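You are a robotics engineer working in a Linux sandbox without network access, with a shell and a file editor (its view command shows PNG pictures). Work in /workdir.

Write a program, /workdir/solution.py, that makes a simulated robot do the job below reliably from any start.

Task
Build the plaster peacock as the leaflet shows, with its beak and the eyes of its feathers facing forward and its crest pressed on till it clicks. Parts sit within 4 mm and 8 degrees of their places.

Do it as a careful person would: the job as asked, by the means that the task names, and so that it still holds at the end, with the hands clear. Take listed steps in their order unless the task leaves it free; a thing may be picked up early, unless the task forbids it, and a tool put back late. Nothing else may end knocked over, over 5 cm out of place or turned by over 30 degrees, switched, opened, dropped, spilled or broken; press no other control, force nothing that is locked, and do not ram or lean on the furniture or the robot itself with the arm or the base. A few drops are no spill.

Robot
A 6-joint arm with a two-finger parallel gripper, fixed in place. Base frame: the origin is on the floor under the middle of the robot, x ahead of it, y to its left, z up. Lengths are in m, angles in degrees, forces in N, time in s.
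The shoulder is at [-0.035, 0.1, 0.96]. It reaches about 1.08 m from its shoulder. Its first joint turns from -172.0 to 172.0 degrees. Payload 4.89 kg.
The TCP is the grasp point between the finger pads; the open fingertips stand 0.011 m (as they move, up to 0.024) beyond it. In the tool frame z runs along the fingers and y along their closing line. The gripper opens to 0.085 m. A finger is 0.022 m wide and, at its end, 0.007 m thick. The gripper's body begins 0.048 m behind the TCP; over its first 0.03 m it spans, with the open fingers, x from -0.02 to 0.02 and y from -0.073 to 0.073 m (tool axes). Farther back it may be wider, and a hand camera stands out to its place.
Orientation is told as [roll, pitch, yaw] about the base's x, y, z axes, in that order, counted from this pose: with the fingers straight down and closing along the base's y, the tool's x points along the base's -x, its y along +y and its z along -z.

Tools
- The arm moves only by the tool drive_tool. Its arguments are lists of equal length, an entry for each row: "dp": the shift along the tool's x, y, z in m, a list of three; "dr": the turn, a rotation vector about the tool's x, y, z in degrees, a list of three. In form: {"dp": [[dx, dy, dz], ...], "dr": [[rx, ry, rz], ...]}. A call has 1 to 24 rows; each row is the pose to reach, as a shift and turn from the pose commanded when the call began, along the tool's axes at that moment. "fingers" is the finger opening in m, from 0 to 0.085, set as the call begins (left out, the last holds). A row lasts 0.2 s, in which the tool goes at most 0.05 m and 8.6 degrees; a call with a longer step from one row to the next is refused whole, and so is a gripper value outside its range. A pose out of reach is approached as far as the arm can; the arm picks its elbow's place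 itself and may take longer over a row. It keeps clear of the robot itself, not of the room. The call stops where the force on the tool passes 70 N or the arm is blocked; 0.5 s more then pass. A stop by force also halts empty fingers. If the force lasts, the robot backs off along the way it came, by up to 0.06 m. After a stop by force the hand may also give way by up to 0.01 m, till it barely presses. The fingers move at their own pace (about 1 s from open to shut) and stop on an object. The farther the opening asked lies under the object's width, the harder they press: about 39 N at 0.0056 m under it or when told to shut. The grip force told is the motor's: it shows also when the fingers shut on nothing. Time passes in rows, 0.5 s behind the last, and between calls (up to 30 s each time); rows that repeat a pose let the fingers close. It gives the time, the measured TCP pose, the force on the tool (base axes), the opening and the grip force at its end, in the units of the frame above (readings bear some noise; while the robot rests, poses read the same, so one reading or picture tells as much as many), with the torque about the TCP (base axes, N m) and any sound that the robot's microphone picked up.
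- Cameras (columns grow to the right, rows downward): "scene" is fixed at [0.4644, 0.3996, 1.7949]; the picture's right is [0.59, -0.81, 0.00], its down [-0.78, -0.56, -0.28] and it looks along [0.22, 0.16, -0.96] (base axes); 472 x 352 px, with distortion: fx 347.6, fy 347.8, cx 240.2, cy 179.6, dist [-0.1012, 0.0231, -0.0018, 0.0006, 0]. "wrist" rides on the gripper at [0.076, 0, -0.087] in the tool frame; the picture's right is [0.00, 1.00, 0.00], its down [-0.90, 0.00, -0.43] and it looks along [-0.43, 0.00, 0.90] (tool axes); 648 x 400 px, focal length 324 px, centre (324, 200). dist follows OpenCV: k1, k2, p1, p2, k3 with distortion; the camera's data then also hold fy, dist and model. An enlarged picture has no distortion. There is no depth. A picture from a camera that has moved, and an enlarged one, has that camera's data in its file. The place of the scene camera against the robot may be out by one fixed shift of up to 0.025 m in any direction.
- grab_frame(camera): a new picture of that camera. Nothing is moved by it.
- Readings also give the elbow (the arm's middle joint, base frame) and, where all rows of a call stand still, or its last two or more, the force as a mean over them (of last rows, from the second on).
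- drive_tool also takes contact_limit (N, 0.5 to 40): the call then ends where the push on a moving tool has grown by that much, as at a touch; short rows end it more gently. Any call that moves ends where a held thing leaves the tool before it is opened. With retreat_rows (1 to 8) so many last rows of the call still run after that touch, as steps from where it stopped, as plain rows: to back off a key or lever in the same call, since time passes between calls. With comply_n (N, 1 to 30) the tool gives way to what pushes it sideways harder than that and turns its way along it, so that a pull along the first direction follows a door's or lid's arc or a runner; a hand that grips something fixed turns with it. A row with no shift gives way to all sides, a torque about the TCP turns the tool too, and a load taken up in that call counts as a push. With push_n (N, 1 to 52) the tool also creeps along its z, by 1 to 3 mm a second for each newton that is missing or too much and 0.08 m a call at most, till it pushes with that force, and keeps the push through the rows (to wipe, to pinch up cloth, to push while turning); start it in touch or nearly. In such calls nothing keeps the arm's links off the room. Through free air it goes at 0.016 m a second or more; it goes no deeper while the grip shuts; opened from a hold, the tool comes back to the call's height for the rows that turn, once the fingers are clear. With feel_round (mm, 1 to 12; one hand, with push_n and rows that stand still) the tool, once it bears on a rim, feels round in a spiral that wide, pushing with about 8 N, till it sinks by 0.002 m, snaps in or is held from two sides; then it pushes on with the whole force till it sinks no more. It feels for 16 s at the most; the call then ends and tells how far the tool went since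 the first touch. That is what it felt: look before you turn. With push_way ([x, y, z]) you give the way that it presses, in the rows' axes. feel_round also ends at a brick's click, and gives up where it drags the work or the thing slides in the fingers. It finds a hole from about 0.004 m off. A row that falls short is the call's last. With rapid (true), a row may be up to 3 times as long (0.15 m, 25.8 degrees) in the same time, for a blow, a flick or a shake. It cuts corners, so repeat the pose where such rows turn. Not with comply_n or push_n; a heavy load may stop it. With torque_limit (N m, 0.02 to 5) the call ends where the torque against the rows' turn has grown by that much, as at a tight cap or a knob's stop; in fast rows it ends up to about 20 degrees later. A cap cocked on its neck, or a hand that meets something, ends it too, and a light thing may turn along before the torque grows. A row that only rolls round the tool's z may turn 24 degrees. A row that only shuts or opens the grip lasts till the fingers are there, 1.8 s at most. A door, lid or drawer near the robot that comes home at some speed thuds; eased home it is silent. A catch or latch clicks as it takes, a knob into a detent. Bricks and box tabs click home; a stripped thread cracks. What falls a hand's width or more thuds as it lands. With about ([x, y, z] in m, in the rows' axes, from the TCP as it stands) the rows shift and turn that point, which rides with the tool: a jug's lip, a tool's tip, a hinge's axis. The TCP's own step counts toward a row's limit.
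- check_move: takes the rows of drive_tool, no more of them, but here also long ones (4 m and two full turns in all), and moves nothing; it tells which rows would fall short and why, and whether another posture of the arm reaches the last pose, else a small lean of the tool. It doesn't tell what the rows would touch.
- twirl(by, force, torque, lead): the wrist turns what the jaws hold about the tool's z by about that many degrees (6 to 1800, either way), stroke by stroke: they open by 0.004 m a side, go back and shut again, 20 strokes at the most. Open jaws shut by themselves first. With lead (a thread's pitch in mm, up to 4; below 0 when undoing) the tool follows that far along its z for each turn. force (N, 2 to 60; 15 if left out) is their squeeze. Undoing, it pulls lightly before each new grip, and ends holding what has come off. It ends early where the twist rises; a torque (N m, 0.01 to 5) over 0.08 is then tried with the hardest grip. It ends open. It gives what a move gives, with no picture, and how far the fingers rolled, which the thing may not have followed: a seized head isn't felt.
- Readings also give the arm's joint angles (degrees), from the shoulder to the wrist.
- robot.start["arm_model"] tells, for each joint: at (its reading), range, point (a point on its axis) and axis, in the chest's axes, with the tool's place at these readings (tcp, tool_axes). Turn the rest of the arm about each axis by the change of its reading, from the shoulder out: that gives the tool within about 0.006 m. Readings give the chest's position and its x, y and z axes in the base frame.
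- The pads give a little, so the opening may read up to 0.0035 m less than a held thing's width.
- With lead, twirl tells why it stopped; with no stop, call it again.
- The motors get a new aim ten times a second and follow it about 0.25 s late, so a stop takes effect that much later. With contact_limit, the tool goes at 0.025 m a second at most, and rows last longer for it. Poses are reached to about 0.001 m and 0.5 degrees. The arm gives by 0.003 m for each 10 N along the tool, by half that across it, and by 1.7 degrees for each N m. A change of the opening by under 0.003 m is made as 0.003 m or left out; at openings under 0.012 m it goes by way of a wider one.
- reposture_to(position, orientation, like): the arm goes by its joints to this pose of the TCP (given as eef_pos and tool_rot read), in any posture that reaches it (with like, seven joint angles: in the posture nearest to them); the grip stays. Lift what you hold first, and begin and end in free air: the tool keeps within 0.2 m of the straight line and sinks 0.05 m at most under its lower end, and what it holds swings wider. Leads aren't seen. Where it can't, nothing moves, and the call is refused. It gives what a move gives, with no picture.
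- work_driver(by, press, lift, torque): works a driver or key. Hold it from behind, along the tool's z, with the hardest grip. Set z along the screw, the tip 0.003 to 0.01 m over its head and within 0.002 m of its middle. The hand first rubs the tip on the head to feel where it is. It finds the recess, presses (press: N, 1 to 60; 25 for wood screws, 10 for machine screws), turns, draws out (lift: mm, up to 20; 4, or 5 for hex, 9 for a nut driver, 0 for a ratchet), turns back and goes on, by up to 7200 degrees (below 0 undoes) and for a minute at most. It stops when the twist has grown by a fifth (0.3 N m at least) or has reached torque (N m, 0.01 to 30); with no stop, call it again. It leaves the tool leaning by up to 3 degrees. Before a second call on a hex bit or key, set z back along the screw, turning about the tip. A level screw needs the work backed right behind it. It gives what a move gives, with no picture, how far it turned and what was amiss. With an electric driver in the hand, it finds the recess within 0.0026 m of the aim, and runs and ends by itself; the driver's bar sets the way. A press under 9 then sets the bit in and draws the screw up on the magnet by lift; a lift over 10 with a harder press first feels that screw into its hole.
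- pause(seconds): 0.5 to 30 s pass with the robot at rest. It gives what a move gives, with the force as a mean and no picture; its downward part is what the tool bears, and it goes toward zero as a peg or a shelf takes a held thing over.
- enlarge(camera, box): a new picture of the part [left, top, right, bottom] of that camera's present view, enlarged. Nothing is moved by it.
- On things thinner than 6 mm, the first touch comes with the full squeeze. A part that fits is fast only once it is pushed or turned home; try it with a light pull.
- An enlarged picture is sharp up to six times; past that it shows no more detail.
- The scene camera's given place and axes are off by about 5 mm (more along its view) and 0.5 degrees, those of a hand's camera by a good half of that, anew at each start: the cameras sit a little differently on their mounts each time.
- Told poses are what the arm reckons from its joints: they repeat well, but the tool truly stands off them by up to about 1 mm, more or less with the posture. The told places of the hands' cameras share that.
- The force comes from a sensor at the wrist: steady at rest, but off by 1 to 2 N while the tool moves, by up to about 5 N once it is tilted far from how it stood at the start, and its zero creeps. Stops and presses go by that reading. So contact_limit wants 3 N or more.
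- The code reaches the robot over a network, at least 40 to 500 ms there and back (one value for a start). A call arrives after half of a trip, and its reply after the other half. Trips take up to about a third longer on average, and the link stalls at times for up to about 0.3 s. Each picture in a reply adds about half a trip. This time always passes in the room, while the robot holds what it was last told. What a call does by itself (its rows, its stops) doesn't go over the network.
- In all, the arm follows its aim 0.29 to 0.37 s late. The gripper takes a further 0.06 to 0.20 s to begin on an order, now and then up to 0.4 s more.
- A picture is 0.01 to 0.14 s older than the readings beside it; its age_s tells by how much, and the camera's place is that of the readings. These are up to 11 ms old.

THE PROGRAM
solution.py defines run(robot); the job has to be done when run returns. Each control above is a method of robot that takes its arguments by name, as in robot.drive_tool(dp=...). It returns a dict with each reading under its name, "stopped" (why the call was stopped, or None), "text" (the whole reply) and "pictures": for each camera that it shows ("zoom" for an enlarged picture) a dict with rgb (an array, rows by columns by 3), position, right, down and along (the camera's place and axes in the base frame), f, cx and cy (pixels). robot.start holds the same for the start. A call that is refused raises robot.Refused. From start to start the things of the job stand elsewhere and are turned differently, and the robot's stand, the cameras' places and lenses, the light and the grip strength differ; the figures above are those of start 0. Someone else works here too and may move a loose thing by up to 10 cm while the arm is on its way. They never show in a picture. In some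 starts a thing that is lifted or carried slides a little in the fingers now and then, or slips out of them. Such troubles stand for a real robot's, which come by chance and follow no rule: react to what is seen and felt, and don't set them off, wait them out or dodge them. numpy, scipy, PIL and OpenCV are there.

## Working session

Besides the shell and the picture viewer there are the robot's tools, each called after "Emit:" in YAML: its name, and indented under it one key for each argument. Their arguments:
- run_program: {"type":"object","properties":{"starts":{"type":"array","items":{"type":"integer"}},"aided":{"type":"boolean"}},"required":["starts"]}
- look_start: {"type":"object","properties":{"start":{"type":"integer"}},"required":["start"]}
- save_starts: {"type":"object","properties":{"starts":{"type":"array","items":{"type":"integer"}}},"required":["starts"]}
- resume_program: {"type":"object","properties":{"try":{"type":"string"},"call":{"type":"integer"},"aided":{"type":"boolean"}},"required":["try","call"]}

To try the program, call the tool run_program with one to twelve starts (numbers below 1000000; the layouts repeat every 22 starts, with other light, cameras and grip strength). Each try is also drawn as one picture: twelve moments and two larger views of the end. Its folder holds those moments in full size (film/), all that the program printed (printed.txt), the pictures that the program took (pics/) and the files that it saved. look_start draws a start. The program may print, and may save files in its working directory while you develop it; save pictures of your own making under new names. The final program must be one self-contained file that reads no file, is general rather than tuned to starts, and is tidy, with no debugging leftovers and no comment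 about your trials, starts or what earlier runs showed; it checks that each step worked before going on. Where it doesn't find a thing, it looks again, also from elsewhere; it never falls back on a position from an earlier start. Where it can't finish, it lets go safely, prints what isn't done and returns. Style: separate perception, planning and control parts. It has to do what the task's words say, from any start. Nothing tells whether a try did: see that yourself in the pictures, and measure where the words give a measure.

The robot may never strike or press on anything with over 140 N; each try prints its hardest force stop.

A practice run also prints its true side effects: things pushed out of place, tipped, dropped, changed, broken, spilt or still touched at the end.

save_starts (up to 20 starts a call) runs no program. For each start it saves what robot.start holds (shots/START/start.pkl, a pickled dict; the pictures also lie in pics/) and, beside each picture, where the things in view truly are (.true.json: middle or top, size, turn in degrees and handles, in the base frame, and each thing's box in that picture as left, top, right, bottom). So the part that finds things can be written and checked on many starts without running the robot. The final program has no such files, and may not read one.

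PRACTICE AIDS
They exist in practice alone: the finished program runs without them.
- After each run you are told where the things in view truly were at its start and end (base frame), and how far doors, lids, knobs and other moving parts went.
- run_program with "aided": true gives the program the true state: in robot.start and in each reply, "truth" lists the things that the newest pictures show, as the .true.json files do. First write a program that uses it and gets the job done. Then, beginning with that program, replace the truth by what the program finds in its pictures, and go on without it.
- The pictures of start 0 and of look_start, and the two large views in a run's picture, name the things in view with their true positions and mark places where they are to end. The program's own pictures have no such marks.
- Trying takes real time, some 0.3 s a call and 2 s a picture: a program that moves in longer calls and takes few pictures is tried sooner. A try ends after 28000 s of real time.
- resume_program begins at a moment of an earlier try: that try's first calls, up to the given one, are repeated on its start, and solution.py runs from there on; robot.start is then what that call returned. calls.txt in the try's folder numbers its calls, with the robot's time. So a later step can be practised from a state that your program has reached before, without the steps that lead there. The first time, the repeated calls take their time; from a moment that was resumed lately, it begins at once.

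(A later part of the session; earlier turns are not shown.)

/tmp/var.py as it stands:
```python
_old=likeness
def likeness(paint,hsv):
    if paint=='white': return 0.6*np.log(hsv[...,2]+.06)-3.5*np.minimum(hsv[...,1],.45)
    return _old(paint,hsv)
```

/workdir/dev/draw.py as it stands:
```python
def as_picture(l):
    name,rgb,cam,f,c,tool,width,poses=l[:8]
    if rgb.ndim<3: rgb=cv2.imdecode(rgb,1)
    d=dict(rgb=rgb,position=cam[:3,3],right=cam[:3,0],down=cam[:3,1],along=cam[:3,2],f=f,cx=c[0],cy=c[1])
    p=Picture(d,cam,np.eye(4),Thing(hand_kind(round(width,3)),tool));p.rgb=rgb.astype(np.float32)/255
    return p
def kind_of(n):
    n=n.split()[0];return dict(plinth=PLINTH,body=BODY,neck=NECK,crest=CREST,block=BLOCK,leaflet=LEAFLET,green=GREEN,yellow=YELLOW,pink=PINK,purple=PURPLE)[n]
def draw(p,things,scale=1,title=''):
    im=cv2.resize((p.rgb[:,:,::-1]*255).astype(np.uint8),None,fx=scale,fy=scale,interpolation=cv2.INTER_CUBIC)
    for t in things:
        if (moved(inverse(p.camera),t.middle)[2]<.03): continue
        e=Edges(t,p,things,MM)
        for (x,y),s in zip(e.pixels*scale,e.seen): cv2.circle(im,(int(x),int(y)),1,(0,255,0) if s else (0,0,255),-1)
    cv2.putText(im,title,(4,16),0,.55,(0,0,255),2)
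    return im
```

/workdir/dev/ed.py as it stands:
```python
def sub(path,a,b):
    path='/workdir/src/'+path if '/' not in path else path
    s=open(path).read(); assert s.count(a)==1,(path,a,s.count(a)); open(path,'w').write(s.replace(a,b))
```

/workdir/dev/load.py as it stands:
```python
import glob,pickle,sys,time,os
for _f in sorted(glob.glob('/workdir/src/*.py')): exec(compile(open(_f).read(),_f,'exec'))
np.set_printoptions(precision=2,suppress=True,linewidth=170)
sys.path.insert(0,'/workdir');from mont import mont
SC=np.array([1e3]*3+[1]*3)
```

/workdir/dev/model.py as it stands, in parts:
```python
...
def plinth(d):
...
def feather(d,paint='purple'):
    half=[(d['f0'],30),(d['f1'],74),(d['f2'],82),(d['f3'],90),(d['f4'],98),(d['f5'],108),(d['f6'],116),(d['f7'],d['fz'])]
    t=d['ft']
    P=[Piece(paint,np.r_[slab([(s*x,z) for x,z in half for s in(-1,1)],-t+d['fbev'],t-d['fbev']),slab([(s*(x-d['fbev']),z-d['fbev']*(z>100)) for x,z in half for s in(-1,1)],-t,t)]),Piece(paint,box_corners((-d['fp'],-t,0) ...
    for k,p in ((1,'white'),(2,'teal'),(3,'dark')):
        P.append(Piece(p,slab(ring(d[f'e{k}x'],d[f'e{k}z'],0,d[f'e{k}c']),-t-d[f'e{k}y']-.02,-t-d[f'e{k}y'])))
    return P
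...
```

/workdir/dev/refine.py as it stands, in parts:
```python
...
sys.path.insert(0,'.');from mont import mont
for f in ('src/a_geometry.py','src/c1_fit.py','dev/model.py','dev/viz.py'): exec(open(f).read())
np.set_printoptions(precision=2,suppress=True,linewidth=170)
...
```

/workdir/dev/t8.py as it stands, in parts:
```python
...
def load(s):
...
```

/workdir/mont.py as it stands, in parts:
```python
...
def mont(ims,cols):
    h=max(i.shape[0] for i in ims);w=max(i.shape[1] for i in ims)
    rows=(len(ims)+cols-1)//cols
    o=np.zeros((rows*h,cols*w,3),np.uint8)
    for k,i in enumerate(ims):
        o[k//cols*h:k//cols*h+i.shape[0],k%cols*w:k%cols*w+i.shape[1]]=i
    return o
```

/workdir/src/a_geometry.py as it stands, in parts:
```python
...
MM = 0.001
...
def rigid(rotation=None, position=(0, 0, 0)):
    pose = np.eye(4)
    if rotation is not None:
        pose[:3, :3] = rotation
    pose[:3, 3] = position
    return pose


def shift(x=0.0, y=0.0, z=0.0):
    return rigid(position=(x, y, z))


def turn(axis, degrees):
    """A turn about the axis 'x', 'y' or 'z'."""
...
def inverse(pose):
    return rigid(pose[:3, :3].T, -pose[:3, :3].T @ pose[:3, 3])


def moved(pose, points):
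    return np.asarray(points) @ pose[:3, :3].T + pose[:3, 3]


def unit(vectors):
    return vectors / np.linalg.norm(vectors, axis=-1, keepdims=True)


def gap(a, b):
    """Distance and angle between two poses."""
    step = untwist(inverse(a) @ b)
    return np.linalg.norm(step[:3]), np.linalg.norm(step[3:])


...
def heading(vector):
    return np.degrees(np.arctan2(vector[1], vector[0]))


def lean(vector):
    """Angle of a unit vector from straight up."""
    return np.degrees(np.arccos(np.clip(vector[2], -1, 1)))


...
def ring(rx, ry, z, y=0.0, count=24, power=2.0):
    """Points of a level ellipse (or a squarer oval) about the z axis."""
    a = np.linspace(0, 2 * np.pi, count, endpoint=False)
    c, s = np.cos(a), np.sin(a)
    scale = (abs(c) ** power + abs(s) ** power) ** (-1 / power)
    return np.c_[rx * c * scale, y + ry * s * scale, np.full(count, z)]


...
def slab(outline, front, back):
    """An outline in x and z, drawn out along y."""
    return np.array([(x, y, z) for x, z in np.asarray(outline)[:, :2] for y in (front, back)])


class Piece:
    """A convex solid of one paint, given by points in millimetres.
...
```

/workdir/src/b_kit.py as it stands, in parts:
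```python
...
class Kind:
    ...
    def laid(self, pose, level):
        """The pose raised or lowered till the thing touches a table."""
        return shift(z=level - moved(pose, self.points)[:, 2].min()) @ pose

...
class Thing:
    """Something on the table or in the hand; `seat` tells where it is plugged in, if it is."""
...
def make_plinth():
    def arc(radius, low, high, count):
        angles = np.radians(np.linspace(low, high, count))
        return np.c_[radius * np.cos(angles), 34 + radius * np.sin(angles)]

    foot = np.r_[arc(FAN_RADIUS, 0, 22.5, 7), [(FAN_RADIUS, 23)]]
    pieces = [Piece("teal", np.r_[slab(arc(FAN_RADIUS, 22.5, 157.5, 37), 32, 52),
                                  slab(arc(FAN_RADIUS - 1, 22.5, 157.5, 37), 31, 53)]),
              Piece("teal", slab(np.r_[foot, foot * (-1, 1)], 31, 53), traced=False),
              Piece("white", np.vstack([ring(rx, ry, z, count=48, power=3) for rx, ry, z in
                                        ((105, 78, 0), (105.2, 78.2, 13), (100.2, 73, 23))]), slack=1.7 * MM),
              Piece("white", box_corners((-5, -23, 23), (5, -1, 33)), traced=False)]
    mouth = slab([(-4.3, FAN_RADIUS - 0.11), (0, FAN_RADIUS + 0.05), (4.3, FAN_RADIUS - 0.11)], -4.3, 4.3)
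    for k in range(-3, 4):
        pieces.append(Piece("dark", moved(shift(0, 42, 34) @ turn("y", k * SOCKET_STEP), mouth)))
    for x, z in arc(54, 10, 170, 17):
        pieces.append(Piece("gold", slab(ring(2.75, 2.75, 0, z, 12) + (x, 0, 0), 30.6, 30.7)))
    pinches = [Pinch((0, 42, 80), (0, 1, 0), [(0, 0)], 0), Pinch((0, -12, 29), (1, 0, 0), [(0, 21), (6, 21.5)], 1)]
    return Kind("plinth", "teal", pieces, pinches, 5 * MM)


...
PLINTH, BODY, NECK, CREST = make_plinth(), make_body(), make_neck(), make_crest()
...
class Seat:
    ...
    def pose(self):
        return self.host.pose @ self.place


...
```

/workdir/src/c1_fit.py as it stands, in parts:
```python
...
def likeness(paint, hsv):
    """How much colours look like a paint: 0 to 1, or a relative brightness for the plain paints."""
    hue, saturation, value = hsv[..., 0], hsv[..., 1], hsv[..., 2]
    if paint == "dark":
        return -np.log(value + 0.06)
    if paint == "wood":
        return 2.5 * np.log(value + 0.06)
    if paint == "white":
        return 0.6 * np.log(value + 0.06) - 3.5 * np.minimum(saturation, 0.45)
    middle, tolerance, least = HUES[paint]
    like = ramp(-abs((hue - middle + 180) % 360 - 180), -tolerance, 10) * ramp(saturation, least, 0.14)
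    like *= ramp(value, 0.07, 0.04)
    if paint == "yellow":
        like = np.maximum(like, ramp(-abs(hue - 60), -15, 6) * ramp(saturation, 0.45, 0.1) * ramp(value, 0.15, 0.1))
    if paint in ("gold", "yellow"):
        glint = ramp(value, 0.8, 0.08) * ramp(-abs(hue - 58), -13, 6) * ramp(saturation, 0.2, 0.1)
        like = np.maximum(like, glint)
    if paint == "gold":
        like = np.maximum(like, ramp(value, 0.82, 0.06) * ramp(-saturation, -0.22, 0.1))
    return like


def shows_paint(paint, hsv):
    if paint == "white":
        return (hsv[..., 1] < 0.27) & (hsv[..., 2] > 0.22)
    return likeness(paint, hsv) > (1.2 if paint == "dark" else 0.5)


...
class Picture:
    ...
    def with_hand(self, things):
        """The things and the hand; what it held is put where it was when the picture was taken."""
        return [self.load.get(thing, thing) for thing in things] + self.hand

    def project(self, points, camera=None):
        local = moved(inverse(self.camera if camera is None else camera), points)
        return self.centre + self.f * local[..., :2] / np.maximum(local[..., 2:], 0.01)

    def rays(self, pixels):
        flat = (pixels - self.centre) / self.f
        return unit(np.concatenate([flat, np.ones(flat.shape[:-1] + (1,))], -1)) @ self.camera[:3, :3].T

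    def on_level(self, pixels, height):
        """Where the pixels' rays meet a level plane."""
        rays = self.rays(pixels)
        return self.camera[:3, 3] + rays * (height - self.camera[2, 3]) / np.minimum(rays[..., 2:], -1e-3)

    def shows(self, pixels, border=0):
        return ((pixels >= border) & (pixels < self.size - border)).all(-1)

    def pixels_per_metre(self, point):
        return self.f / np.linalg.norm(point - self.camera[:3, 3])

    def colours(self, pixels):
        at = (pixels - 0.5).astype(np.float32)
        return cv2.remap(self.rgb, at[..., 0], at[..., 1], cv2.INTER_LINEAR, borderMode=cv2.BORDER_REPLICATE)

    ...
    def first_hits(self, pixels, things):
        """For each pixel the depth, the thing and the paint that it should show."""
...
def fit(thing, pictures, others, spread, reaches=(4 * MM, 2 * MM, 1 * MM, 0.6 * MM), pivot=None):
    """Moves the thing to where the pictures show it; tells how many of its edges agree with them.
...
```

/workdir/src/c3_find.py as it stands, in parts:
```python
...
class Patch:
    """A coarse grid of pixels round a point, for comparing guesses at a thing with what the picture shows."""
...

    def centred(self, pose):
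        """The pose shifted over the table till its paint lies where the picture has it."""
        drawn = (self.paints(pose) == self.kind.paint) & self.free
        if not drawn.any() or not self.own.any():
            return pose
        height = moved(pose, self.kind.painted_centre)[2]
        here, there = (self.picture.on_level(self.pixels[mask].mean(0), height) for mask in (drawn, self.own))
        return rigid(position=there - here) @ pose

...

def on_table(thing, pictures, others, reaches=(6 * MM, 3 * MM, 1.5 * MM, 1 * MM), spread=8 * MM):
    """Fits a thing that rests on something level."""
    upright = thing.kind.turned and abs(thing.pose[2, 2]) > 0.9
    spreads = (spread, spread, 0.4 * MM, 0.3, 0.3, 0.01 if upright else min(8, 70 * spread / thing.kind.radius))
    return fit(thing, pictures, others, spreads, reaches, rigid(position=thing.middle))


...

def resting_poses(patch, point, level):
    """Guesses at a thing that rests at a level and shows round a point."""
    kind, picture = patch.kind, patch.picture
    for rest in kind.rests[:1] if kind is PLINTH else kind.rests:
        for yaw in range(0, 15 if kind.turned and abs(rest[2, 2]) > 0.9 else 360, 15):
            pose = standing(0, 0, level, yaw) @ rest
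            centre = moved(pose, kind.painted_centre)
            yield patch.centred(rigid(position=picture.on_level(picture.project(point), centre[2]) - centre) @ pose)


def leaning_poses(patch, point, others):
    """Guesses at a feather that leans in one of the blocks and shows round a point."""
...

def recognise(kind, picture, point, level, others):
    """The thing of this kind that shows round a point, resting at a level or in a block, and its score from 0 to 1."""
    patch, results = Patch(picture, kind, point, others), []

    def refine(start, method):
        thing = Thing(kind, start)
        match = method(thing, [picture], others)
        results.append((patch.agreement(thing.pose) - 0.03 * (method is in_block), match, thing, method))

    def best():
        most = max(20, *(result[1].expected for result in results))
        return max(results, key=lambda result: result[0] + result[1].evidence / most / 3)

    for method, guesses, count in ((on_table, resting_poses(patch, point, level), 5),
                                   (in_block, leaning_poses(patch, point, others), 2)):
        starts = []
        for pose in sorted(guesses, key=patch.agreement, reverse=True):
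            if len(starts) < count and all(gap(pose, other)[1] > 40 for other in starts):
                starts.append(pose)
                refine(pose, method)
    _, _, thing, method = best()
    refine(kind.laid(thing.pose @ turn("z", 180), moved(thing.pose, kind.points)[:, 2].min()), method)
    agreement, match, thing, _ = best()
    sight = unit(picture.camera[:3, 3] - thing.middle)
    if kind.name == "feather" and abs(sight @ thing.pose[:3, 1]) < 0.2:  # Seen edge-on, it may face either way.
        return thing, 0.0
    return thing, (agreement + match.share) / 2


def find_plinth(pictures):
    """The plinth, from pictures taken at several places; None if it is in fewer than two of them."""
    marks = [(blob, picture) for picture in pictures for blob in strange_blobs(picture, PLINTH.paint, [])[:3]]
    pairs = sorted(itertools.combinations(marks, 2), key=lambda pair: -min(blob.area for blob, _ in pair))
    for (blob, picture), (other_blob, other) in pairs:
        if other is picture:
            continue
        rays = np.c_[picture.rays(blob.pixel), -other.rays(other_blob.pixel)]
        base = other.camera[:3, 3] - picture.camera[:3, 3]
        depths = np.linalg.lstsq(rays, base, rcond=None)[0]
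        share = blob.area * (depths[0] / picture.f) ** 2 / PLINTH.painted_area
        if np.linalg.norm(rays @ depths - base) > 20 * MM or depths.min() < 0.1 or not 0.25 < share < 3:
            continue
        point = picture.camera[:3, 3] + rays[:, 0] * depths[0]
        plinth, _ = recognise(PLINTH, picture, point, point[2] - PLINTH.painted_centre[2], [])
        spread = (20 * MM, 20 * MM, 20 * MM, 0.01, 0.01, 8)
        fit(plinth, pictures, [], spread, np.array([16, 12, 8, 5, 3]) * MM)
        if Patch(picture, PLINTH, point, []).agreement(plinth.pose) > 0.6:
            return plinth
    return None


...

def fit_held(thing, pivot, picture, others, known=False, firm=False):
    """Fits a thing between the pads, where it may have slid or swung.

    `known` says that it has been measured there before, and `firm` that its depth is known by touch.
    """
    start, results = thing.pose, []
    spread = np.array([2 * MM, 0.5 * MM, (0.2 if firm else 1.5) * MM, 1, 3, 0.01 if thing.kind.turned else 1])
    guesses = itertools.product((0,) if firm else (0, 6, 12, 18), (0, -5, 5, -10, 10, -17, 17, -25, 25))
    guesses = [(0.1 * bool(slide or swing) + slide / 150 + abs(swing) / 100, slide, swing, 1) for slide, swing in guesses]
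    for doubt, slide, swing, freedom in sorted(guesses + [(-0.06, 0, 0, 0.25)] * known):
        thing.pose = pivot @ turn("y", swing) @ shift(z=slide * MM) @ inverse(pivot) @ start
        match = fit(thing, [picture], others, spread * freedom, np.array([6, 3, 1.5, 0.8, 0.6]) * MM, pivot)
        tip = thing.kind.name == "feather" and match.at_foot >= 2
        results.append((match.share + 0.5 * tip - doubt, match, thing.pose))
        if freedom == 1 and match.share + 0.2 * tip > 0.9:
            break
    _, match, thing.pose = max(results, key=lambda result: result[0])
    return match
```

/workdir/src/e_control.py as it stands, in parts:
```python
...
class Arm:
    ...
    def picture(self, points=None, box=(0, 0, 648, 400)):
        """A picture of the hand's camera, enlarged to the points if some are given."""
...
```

View /workdir/m0.png

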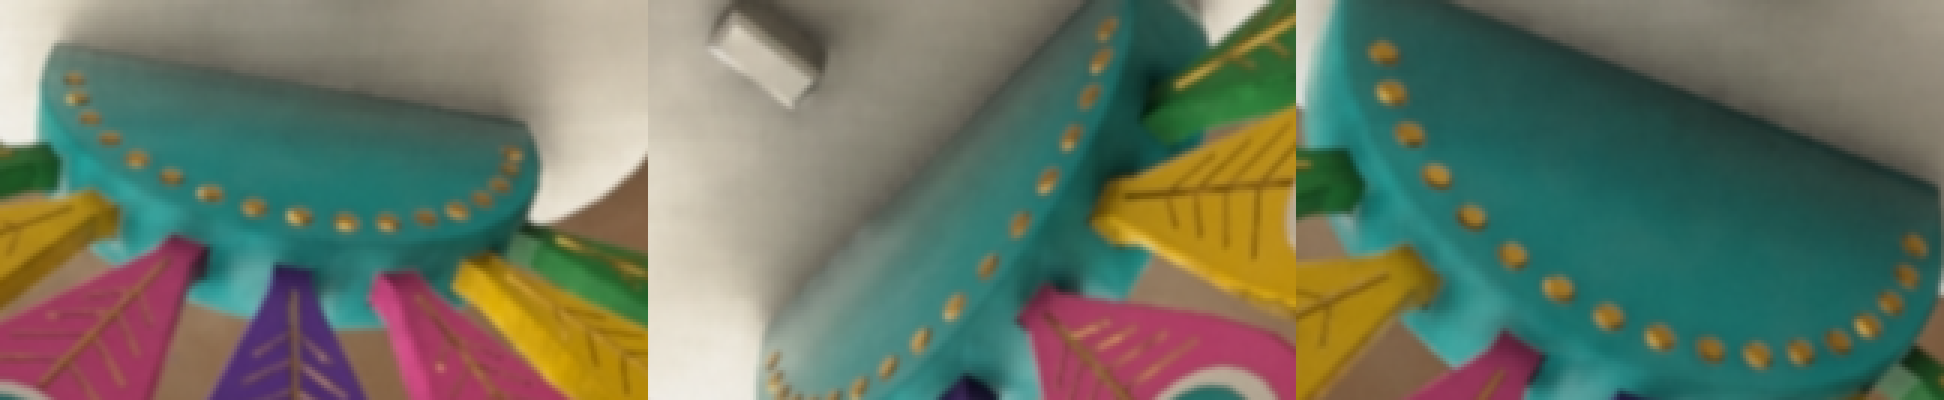

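```bash
cd /workdir; rm -rf /tmp/src_033; cp -r src /tmp/src_033; python dev/t26.py 032 033; python - <<'E'
exec(open('/workdir/dev/ed.py').read())
sub('b_kit.py','pieces.append(Piece("gold", slab(ring(2.75','pieces.append(Piece("stud", slab(ring(2.75')
sub('c1_fit.py','''    if paint == "white":
        return 0.6 * np.log''','''    if paint == "stud":
        return saturation * np.cos(np.radians(hue - 25))
    if paint == "white":
        return 0.6 * np.log''')
E
echo; python dev/t26.py 032 033; ls dev; cat dev/t19.py 2>/dev/null | head -40; ls holds | head -30
```

```text
032_start134 44 share mean 0.90 min 0.65 err 0.59 max 1.36 white seen 1.00 bias 0.11 []
032_start139 46 share mean 0.91 min 0.54 err 0.60 max 1.29 white seen 0.98 bias 0.13 [125]
032_start146 43 share mean 0.94 min 0.69 err 1.04 max 2.30 white seen 1.00 bias 0.10 []
032_start150 41 share mean 0.82 min 0.40 err 0.52 max 1.16 white seen 1.00 bias 0.01 [50, 74, 83, 92, 108, 146]
033_start223 46 share mean 0.82 min 0.39 err 0.58 max 1.04 white seen 0.98 bias 0.01 [84, 85, 90, 106, 107, 118, 119, 136]
033_start224 42 share mean 0.94 min 0.72 err 1.01 max 2.24 white seen 1.00 bias -0.03 []
033_start225 41 share mean 0.85 min 0.58 err 0.98 max 1.47 white seen 1.00 bias -0.03 [82, 116]
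033_start226 55 share mean 0.92 min 0.57 err 0.54 max 1.24 white seen 0.99 bias 0.13 [94]
033_start229 41 share mean 0.85 min 0.50 err 1.02 max 2.30 white seen 1.00 bias 0.02 [63, 88, 115]
033_start230 42 share mean 0.89 min 0.59 err 1.14 max 1.83 white seen 1.00 bias -0.04 [96, 123]
033_start231 41 share mean 0.88 min 0.55 err 1.19 max 3.00 white seen 0.89 bias -0.18 [122, 123]
033_start232 42 share mean 0.93 min 0.65 err 0.76 max 1.74 white seen 1.00 bias -0.08 []

032_start134 44 share mean 0.96 min 0.90 err 0.58 max 1.36 white seen 1.00 bias 0.11 []
032_start139 46 share mean 0.94 min 0.75 err 0.60 max 1.29 white seen 0.98 bias 0.12 []
032_start146 43 share mean 0.95 min 0.90 err 1.02 max 1.94 white seen 1.00 bias 0.11 []
032_start150 41 share mean 0.92 min 0.74 err 0.53 max 1.16 white seen 1.00 bias 0.01 []
033_start223 46 share mean 0.91 min 0.69 err 0.59 max 1.04 white seen 0.98 bias 0.03 []
033_start224 42 share mean 0.95 min 0.86 err 1.00 max 2.25 white seen 1.00 bias -0.02 []
033_start225 41 share mean 0.92 min 0.75 err 1.00 max 1.47 white seen 1.00 bias -0.03 []
033_start226 55 share mean 0.93 min 0.82 err 0.53 max 1.24 white seen 0.99 bias 0.13 []
033_start229 41 share mean 0.92 min 0.69 err 0.99 max 2.17 white seen 1.00 bias -0.00 []
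033_start230 42 share mean 0.96 min 0.88 err 1.17 max 1.83 white seen 1.00 bias -0.05 []
033_start231 41 share mean 0.92 min 0.70 err 1.26 max 3.00 white seen 0.89 bias -0.21 []
033_start232 42 share mean 0.96 min 0.79 err 0.73 max 1.74 white seen 1.00 bias -0.07 []
D.pkl
brief.py
cal3.pkl
colors.py
debug.py
dims.py
draw.py
dry.py
ed.py
exp1.py
exp2.py
exp3.py
exp4.py
exp5.py
exp_common.py
holds.py
jumps.py
k.py
lg.sh
lib0.py
load.py
meas1.py
meas2.py
meas3.py
meas4.py
mk.py
model.py
refine.py
res.py
show.py
show2.py
showlog.py
slab.py
sub.py
t1.py
t10.py
t11.py
t12.py
t13.py
t14.py
t15.py
t16.py
t17.py
t18.py
t2.py
t20.py
t21.py
t22.py
t23.py
t24.py
t25.py
t26.py
t27.py
t28.py
t29.py
t3.py
t4.py
t5.py
t6.py
t7.py
t8.py
t9.py
truthworld.py
viz.py
020_start3.pkl
020_start6.pkl
022_start110.pkl
022_start111.pkl
022_start118.pkl
022_start124.pkl
023_start134.pkl
023_start139.pkl
023_start140.pkl
023_start141.pkl
```

```bash
cd /workdir; cat dev/holds.py; cat dev/t28.py | head -30
```

```text
# extracts holds (grip + pictures + true poses) from aided runs into /tmp/holds/RUN.pkl
exec(open('/workdir/dev/load.py').read());exec(open('/workdir/dev/draw.py').read())
import re
os.makedirs('holds',exist_ok=True)
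def true_pose(kind,tool,g,T):
    c=[x for x in T if kind.name in x['name'] and (kind.name!='feather' or kind.paint in x['name'])]
    start=tool@inverse(g.tool)
    if not c: return None
    x=min(c,key=lambda x:np.linalg.norm(x['centre']-moved(start,kind.centre)))
    piv=tool@g.touch;rest=inverse(piv)@start
    def pose(v): return piv@twist([v[0]*MM,v[1]*MM,v[2]*MM,v[3],v[4],0])@rest
    def res(v):
        p=pose(v);z=moved(p,kind.corners)[:,2]
        return np.r_[(moved(p,kind.centre)-x['centre']+(0,0,-.0005))/(.5*MM),(lean(p[:3,2])-x['tilt'])/.4,(np.array([z.min(),z.max()])-x["foot_top_z"]-.0005)/(1.5*MM),v/[6,1,8,.7,15]]
    best=min((least_squares(res,[0,0,0,0,s]) for s in(-6,-1,1,6)),key=lambda r:r.cost)
    return pose(best.x),best.x
for run in sys.argv[1:]:
    log=pickle.load(open(f'runs/{run}/log.pkl','rb'));TR=pickle.load(open(f'runs/{run}/truth.pkl','rb'));H=[];prev=''
    for l in open(f'runs/{run}/debug.txt'):
        m=re.search(r'close_on (.*) cost .* tool \[(.*)\]',l)
        if m:
            k=kind_of(m[1]);tool=twist(np.array(m[2].split(),float)/SC)@turn('x',180)
            gi=min(range(len(grips_of(k))),key=lambda i:(lambda a,b:a*1e3+b)(*gap(grips_of(k)[i].tool,tool)));H.append((m[1],gi,[]))
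        m=re.search(r'#\[(\d+)\] fit_held',l)
        if m:
            i=int(m[1]);g=grips_of(k)[gi];tp=true_pose(k,log[i][5],g,TR[i] or [])
            if tp: H[-1][2].append((i,log[i],tp[0],'nose 5 True' in prev,tp[1]))
        prev=l
    H=[h for h in H if h[2]];pickle.dump(H,open(f'holds/{run}.pkl','wb'))
    for n,gi,P in H:
        g=grips_of(kind_of(n))[gi]
        print(run[4:],n[:6],'ang %.0f spot %.0f'%(lean(-g.tool[:3,2]),g.touch[2,3]*1e3),' '.join('%d%s(%.0f %.0f %.0f)'%(p[0],'!'*p[3],p[4][0],p[4][2],p[4][4]) for p in P))
# calibration under random camera errors
exec(open('/workdir/dev/load.py').read());exec(open('/workdir/dev/draw.py').read())
from multiprocessing import Pool
if 'v' in sys.argv: exec(open('/tmp/var.py').read())
def one(d):
    log=pickle.load(open(d+'/log.pkl','rb'));rng=np.random.default_rng(len(log));out=[];ref=None
    def pic(l,E):
        p=as_picture(l);p.told=p.camera=l[8]@E;return p
    first=next(i for i,l in enumerate(log) if l[0] not in ('overview','<listcomp>'));fans=list(itertools.takewhile(lambda l:l[0]==log[first][0],log[first:first+5]))
    p0=next(b for a,b in fans[0][7] if a=='plinth')
    for k in range(5):
        E=twist(rng.normal(0,1,6)*[3*MM,3*MM,4*MM,.3,.3,.3]*(k>0));pl=Thing(PLINTH,p0@standing(*rng.normal(0,4*MM,3)*(k>0),rng.normal(0,1)*(k>0)))
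        P=[pic(l,E) for l in fans];c=calibrate(pl,P,[pl]);sh=[Match(*Edges(pl,p,[pl],MM).counts(pl.pose)).share for p in P]
        if k==0: ref=pl.pose;out.append(f'{len(P)} {untwist(c)*SC} z {ref[2,3]*1e3:.1f} {ref[:2,3]*1e3}')
        out.append('%.2f/%.1f'%(min(sh),gap(ref,pl.pose)[0]*1e3))
    return d[5:],*out
np.set_printoptions(precision=1)
ds=[d for d in sum((sorted(glob.glob(f'runs/{a}*')) for a in sys.argv[1:] if a not in 'vp'),[]) if os.path.exists(d+'/log.pkl')]
with Pool(2) as P:
    for r in P.map(one,ds): print(*r)
```

```bash
cd /workdir; python dev/holds.py $(ls runs | grep -E '^03[23]_') > /tmp/holds.txt; tail -3 /tmp/holds.txt; time python dev/t20.py | cut -c1-220
```

```text
start232 body ang 20 spot 10 98(-1 2 0) 100(-1 3 0) 101(-1 2 0)
start232 neck ang 10 spot 4 107(0 -1 -0) 109(1 -1 -1) 110(-0 -1 -0)
start232 crest ang 0 spot 17 115(-1 -1 -1) 117(-1 -1 9) 118(-1 -2 -6)
feather 219 mean [ 0.81 -0.29  0.4   0.01 -0.46 -0.04  0.9 ] sd [3.67 0.59 2.4  0.27 2.46 0.72 0.08] |x|>2: 44 |x|>3: 24 minshare 0.64
body 20 mean [ 0.29 -1.69  0.64 -0.35 -0.53  0.04  0.84] sd [0.76 0.92 0.68 0.78 0.82 0.56 0.07] |x|>2: 0 |x|>3: 0 minshare 0.57
neck 17 mean [-0.31 -0.25  0.78  0.43  0.05  0.51  0.84] sd [0.88 0.57 0.62 0.59 0.58 1.04 0.06] |x|>2: 1 |x|>3: 0 minshare 0.55
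crest 17 mean [ 0.02 -0.27  0.36 -1.11 -0.32 -0.04  0.77] sd [0.7  0.71 0.67 2.5  1.58 0.15 0.08] |x|>2: 0 |x|>3: 0 minshare 0.55
start110 purple 10/12 72(-1.7 2.6 1) 74(-2.5 2.7 1) 75(-3.5 2.8 1)
start118 green  20/12 24(-0.6 -0.1 -0) 27(1.4 0.2 -1) 28(-2.7 0.3 2)
start118 green  30/0 32(3.2 -2.5 0) 34(3.0 -2.3 0) 35(3.3 -1.7 0)
start118 green  40/12 136(-14.1 -1.9 7) 138(-3.3 -3.5 -2) 140(-2.9 -3.3 -3) 141(-2.9 -3.8 -3) 142!(-0.3 -0.4 -4)
start124 purple 20/0 130(0.6 -0.8 1) 133(2.0 -1.2 0) 134(1.4 -1.3 1) 135!(1.2 -0.0 1) 148(1.2 -0.3 1) 149(1.8 0.3 0) 150!(0.9 -0.0 1) 163(2.2 -0.1 0) 164(1.2 0.5 1) 165!(1.3 -0.0 1) 178(1.9 0.7 0) 179(2.4 0.5 0) 180!(2.1
start134 green  0/12 46(-0.8 -0.6 -1) 48(-3.4 -0.6 2) 49(-3.9 -0.6 2)
start134 green  0/12 88(26.7 -1.5 -15) 90(21.4 -3.9 -10) 91(18.9 -4.2 -8)
start139 green  20/0 35(-5.8 -0.8 5) 38(3.0 7.1 0) 39(3.1 7.0 0) 40(2.9 7.1 0)
start139 pink f 0/0 79(-4.7 7.9 3) 81(-2.4 7.8 1) 82(-2.5 7.8 1) 83(-2.9 7.6 1)
start146 yellow 0/0 58(-2.3 4.9 2) 61(-4.0 9.8 2) 62(-3.2 9.6 2) 63(-2.9 9.4 2)
start146 yellow 10/0 68(0.0 -0.3 0) 70(2.6 3.9 -2) 71(-2.1 3.3 0) 72(-2.5 3.5 2) 73(-1.5 3.6 2)
start146 purple 10/0 124(1.7 -0.9 -1) 127(1.7 6.8 0) 128(3.0 6.8 -1) 129(0.6 0.8 1)
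start224 green  10/0 38(1.4 2.6 -2) 40(-8.8 7.8 7) 41(-3.7 6.9 1)
start224 green  40/0 45(-0.1 -0.1 -1) 48(-3.3 3.4 1) 49(-3.3 3.0 1) 50(-3.0 3.0 1)
start226 purple 10/0 79(12.3 0.2 -8) 82(14.4 4.1 -10) 83(12.1 -1.8 -8) 84(13.7 -1.8 -9) 85(12.5 -1.8 -9) 86(13.3 -1.7 -9) 87(13.2 -1.9 -9) 88(13.6 -1.9 -9) 89(11.5 -2.1 -8) 90(13.4 -2.0 -9) 91(13.2 -1.4 -9) 92(12.8 -1.8 
start230 pink f 0/0 72(0.5 -1.2 0) 75(1.7 6.0 -0) 76(2.1 5.2 -1) 77(2.6 6.1 -1)
start231 purple 10/0 79(0.2 -2.1 0) 81(-2.2 -1.7 1) 82(-2.9 -2.0 1)
start232 green  30/12 32(-1.4 -0.7 1) 34(8.2 10.8 -6) 35(7.5 10.8 -5) 36(8.0 11.5 -6)
real	5m52.872s
user	11m37.381s
sys	0m1.575s
```

```bash
cd /workdir; python - <<'E'
exec(open('/workdir/dev/ed.py').read())
sub('c3_find.py','''def fit_held(''','''def paint_past_peg(feather, picture, others):
    """How much of a short stretch beyond a feather's peg still shows its paint, as where the peg is really longer."""
    outline = picture.project(moved(feather.pose, feather.kind.points))
    end, middle = picture.project([feather.pose[:3, 3], feather.middle])
    onward, scale = unit(end - middle), picture.pixels_per_metre(feather.pose[:3, 3])
    pixels = end + np.outer(((outline - end) @ onward).max() + np.linspace(2, 6, 9) * MM * scale, onward)
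    strange = picture.first_hits(pixels, picture.with_hand(others))[2] != feather.kind.paint
    hsv = cv2.cvtColor(picture.colours(pixels[None]), cv2.COLOR_RGB2HSV)[0]
    return (shows_paint(feather.kind.paint, hsv) & strange & picture.shows(pixels)).mean()


def fit_held(''')
sub('c3_find.py','''        tip = thing.kind.name == "feather" and match.at_foot >= 2
''','''        tip = thing.kind.name == "feather" and (match.at_foot >= 2) - 1.6 * paint_past_peg(thing, picture, others)
''')
E
grep -n "def fit_held" -A22 src/c3_find.py; export OMP_NUM_THREADS=1 OPENBLAS_NUM_THREADS=1; time python dev/t20.py | cut -c1-220
```

```text
278:def fit_held(thing, pivot, picture, others, known=False, firm=False):
279-    """Fits a thing between the pads, where it may have slid or swung.
280-
281-    `known` says that it has been measured there before, and `firm` that its depth is known by touch.
282-    """
283-    start, results = thing.pose, []
284-    spread = np.array([2 * MM, 0.5 * MM, (0.2 if firm else 1.5) * MM, 1, 3, 0.01 if thing.kind.turned else 1])
285-    guesses = itertools.product((0,) if firm else (0, 6, 12, 18), (0, -5, 5, -10, 10, -17, 17, -25, 25))
286-    guesses = [(0.1 * bool(slide or swing) + slide / 150 + abs(swing) / 100, slide, swing, 1) for slide, swing in guesses]
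287-    for doubt, slide, swing, freedom in sorted(guesses + [(-0.06, 0, 0, 0.25)] * known):
288-        thing.pose = pivot @ turn("y", swing) @ shift(z=slide * MM) @ inverse(pivot) @ start
289-        match = fit(thing, [picture], others, spread * freedom, np.array([6, 3, 1.5, 0.8, 0.6]) * MM, pivot)
290-        tip = thing.kind.name == "feather" and (match.at_foot >= 2) - 1.6 * paint_past_peg(thing, picture, others)
291-        results.append((match.share + 0.5 * tip - doubt, match, thing.pose))
292-        if freedom == 1 and match.share + 0.2 * tip > 0.9:
293-            break
294-    _, match, thing.pose = max(results, key=lambda result: result[0])
295-    return match
feather 219 mean [ 0.04 -0.32  0.6  -0.01  0.   -0.04  0.9 ] sd [1.95 0.56 2.4  0.24 1.3  0.72 0.08] |x|>2: 32 |x|>3: 12 minshare 0.64
body 20 mean [ 0.29 -1.69  0.64 -0.35 -0.53  0.04  0.84] sd [0.76 0.92 0.68 0.78 0.82 0.56 0.07] |x|>2: 0 |x|>3: 0 minshare 0.57
neck 17 mean [-0.31 -0.25  0.78  0.43  0.05  0.51  0.84] sd [0.88 0.57 0.62 0.59 0.58 1.04 0.06] |x|>2: 1 |x|>3: 0 minshare 0.55
crest 17 mean [ 0.02 -0.27  0.36 -1.11 -0.32 -0.04  0.77] sd [0.7  0.71 0.67 2.5  1.58 0.15 0.08] |x|>2: 0 |x|>3: 0 minshare 0.55
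start110 purple 10/12 72(-1.7 2.6 1) 74(-2.5 2.7 1) 75(-3.5 2.8 1)
start118 green  20/12 24(-0.6 -0.1 -0) 27(1.4 0.2 -1) 28(-2.7 0.3 2)
start118 green  30/0 32(3.2 -2.5 0) 34(3.0 -2.3 0) 35(3.3 -1.7 0)
start118 green  40/12 136(-14.1 -1.9 7) 138(-3.3 -3.5 -2) 140(-2.9 -3.3 -3) 141(-2.9 -3.8 -3) 142!(-0.3 -0.4 -4)
start124 purple 20/0 130(0.6 -0.8 1) 133(2.0 -1.2 0) 134(1.4 -1.3 1) 135!(1.2 -0.0 1) 148(1.2 -0.3 1) 149(1.8 0.3 0) 150!(0.9 -0.0 1) 163(2.2 -0.1 0) 164(1.2 0.5 1) 165!(1.3 -0.0 1) 178(1.9 0.7 0) 179(2.4 0.5 0) 180!(2.1
start134 green  0/12 46(-0.8 -0.6 -1) 48(-3.4 -0.6 2) 49(-3.9 -0.6 2)
start134 green  0/12 88(26.7 -1.5 -15) 90(21.4 -3.9 -10) 91(18.9 -4.2 -8)
start139 green  20/0 35(-5.8 -0.8 5) 38(3.0 7.1 0) 39(3.1 7.0 0) 40(2.9 7.1 0)
start139 pink f 0/0 79(-4.7 7.9 3) 81(-2.4 7.8 1) 82(-2.5 7.8 1) 83(-2.9 7.6 1)
start146 yellow 0/0 58(-2.3 4.9 2) 61(-4.0 9.8 2) 62(-3.2 9.6 2) 63(-2.9 9.4 2)
start146 yellow 10/0 68(0.0 -0.3 0) 70(2.6 3.9 -2) 71(-2.1 3.3 0) 72(-2.5 3.5 2) 73(-1.5 3.6 2)
start146 purple 10/0 124(1.7 -0.9 -1) 127(1.7 6.8 0) 128(3.0 6.8 -1) 129(0.6 0.8 1)
start224 green  10/0 38(1.4 2.6 -2) 40(-8.8 7.8 7) 41(-3.7 6.9 1)
start224 green  40/0 45(-0.1 -0.1 -1) 48(-3.3 3.4 1) 49(-3.3 3.0 1) 50(-3.0 3.0 1)
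start230 pink f 0/0 72(0.5 -1.2 0) 75(1.7 6.0 -0) 76(2.1 5.2 -1) 77(2.6 6.1 -1)
start231 purple 10/0 79(0.2 -2.1 0) 81(-2.2 -1.7 1) 82(-2.9 -2.0 1)
start232 green  30/12 32(-1.4 -0.7 1) 34(8.2 10.8 -6) 35(7.5 10.8 -5) 36(8.0 11.5 -6)
real	3m1.450s
user	5m58.075s
sys	0m1.465s
```

```bash
cd /workdir; python - <<'E'
exec(open('/workdir/dev/ed.py').read())
s=open('src/c3_find.py').read()
a=s.index('    def centred(self, pose):');b=s.index('def on_table(')
s=s[:a]+'''    def centres(self, pose):
        """The middles of the paint as the thing at this pose would show it and as the picture has it, or None."""
        drawn = (self.paints(pose) == self.kind.paint) & self.free
        return [self.pixels[mask].mean(0) for mask in (drawn, self.own)] if drawn.any() and self.own.any() else None

    def centred(self, pose):
        """The pose shifted on its level till its paint lies where the picture has it."""
        centres = self.centres(pose)
        if not centres:
            return pose
        here, there = self.picture.on_level(np.array(centres), moved(pose, self.kind.painted_centre)[2])
        return rigid(position=there - here) @ pose

    def counts(self, pose):
        """In how many pixels the thing at this pose shows as the picture has it, and of how many."""
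        paints = self.paints(pose)
        plain = (paints != "") & (paints != self.kind.paint) & ~self.seen[self.kind.paint]
        exact = np.any([(paints == paint) & seen for paint, seen in self.seen.items()], axis=0)
        return exact.sum() + 0.6 * (plain & ~exact).sum(), ((paints != "") | self.own).sum()


Guess = namedtuple("Guess", "agreement match thing method")


class Search:
    """Tries guesses at a thing that shows round a point in one or more pictures."""

    def __init__(self, kind, pictures, point, others):
        self.kind, self.pictures, self.others, self.tried = kind, pictures, others, []
        self.patches = [Patch(picture, kind, point, others) for picture in pictures]

    def agreement(self, pose):
        good, count = np.sum([patch.counts(pose) for patch in self.patches], axis=0)
        return good / max(count, 1)

    def centred(self, pose):
        """The pose shifted in space till its paint lies where all pictures have it."""
        middle, sights = moved(pose, self.kind.painted_centre), []
        for patch in self.patches:
            if centres := patch.centres(pose):
                sights.append((patch.picture, patch.picture.project(middle) + centres[1] - centres[0]))
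        return rigid(position=meeting_point(sights, middle) - middle) @ pose

    def likeliest(self, poses, count):
        """The poses that agree best, each unlike the others."""
        chosen = []
        for pose in sorted(poses, key=self.agreement, reverse=True):
            if len(chosen) < count and all(gap(pose, other)[1] > 40 for other in chosen):
                chosen.append(pose)
        return chosen

    def climb(self, pose):
        """Turns a pose by ever smaller steps toward the best agreement."""
        middle = rigid(position=self.kind.painted_centre)
        for angle, axis in itertools.product((14, 9, 5), "xyz"):
            turned = [self.centred(pose @ middle @ turn(axis, side * angle) @ inverse(middle)) for side in (-1, 1)]
            pose = max([pose] + turned, key=self.agreement)
        return pose

    def refine(self, pose, method, doubt=0.0):
        thing = Thing(self.kind, pose)
        match = method(thing, self.pictures, self.others)
        self.tried.append(Guess(self.agreement(thing.pose) - doubt, match, thing, method))

    def best(self):
        most = max(20, *(guess.match.expected for guess in self.tried))
        return max(self.tried, key=lambda guess: guess.agreement + guess.match.evidence / most / 3)

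    def verdict(self):
        """The best guess and its score from 0 to 1; a feather that is only seen edge-on may face either way."""
        agreement, match, thing, _ = self.best()
        facing = max(abs(unit(picture.camera[:3, 3] - thing.middle) @ thing.pose[:3, 1]) for picture in self.pictures)
        return thing, 0.0 if self.kind.name == "feather" and facing < 0.2 else (agreement + match.share) / 2


def meeting_point(sights, guess):
    """Where the rays of pixels, each given with its picture, come nearest to each other; the guess fills gaps."""
    weights, total = 0.002 * np.eye(3), 0.002 * guess
    for picture, pixel in sights:
        ray = picture.rays(pixel)
        across = np.eye(3) - np.outer(ray, ray)
        weights, total = weights + across, total + across @ picture.camera[:3, 3]
    return np.linalg.solve(weights, total)


'''+s[b:]
a=s.index('def recognise(');b=s.index('def find_plinth(')
s=s[:a]+'''def recognise(kind, picture, point, level, others):
    """The thing of this kind that shows round a point, resting at a level or in a block, and its score."""
    search = Search(kind, [picture], point, others)
    for pose in search.likeliest(resting_poses(search.patches[0], point, level), 5):
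        search.refine(pose, on_table)
    for pose in search.likeliest(leaning_poses(search.patches[0], point, others), 2):
        search.refine(pose, in_block, 0.03)
    _, _, thing, method = search.best()
    reverse = kind.laid(thing.pose @ turn("z", 180), moved(thing.pose, kind.points)[:, 2].min())
    search.refine(reverse, method, 0.03 * (method is in_block))
    return search.verdict()


def recognise_fallen(kind, pictures, point, others):
    """The thing of this kind that shows near a point in several pictures, however it lies, and its score."""
    for _ in range(3):
        patches = [Patch(picture, kind, point, others) for picture in pictures]
        point = meeting_point([(patch.picture, patch.pixels[patch.own].mean(0))
                               for patch in patches if patch.own.any()], point)
    search, middle = Search(kind, pictures, point, others), rigid(position=kind.painted_centre)
    turns = [(turn("z", yaw) @ rest)[:3, :3] for rest in kind.rests for yaw in range(0, 360, 20)]
    turns += list(Rotation.random(100 if kind.turned else 500, random_state=0).as_matrix())
    for pose in search.likeliest([search.centred(rigid(axes, point) @ inverse(middle)) for axes in turns], 6):
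        search.refine(search.climb(pose), in_space)
    best = search.best().thing.pose
    for axis in "xyz":
        search.refine(search.centred(best @ middle @ turn(axis, 180) @ inverse(middle)), in_space)
    return search.verdict()


'''+s[b:]
s=s.replace('''def resting_poses(''','''def in_space(thing, pictures, others):
    """Fits a thing that may lie in any way."""
    spread = (5 * MM, 5 * MM, 5 * MM, 10, 10, 0.01 if thing.kind.turned else 15)
    return fit(thing, pictures, others, spread, np.array([6, 3, 1.5, 1]) * MM, thing.pose @ shift(*thing.kind.centre))


def resting_poses(''')
s=s.replace('Patch(picture, PLINTH, point, []).agreement(plinth.pose)','Search(PLINTH, [picture], point, []).agreement(plinth.pose)')
open('src/c3_find.py','w').write(s)
E
cat > dev/t30.py <<'E'
# python dev/t30.py RUN KIND i,j,k x,y,z(mm): fallen recognition on logged pictures
exec(open('/workdir/dev/load.py').read());exec(open('/workdir/dev/draw.py').read())
log=pickle.load(open(f'runs/{sys.argv[1]}/log.pkl','rb'));k=kind_of(sys.argv[2]);I=list(map(int,sys.argv[3].split(',')))
P=[as_picture(log[i]) for i in I];others=[Thing(kind_of(a),b) for a,b in log[I[0]][7]]
t0=time.time();t,sc=recognise_fallen(k,P,np.array(sys.argv[4].split(','),float)*MM,others)
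print(t,sc,t.middle*1e3,heading(t.pose[:,0]),lean(t.pose[:3,2]),time.time()-t0)
cv2.imwrite('m0.png',mont([draw(p,[t]+others) for p in P],3))
E
export OMP_NUM_THREADS=1 OPENBLAS_NUM_THREADS=1; python dev/t30.py 033_start223 body 94,99,101 459,523,755
```

```text
body 0.8339933151448582 [442.08 520.34 785.  ] -17.180743440879045 0.4125577786058176 16.246468544006348
```

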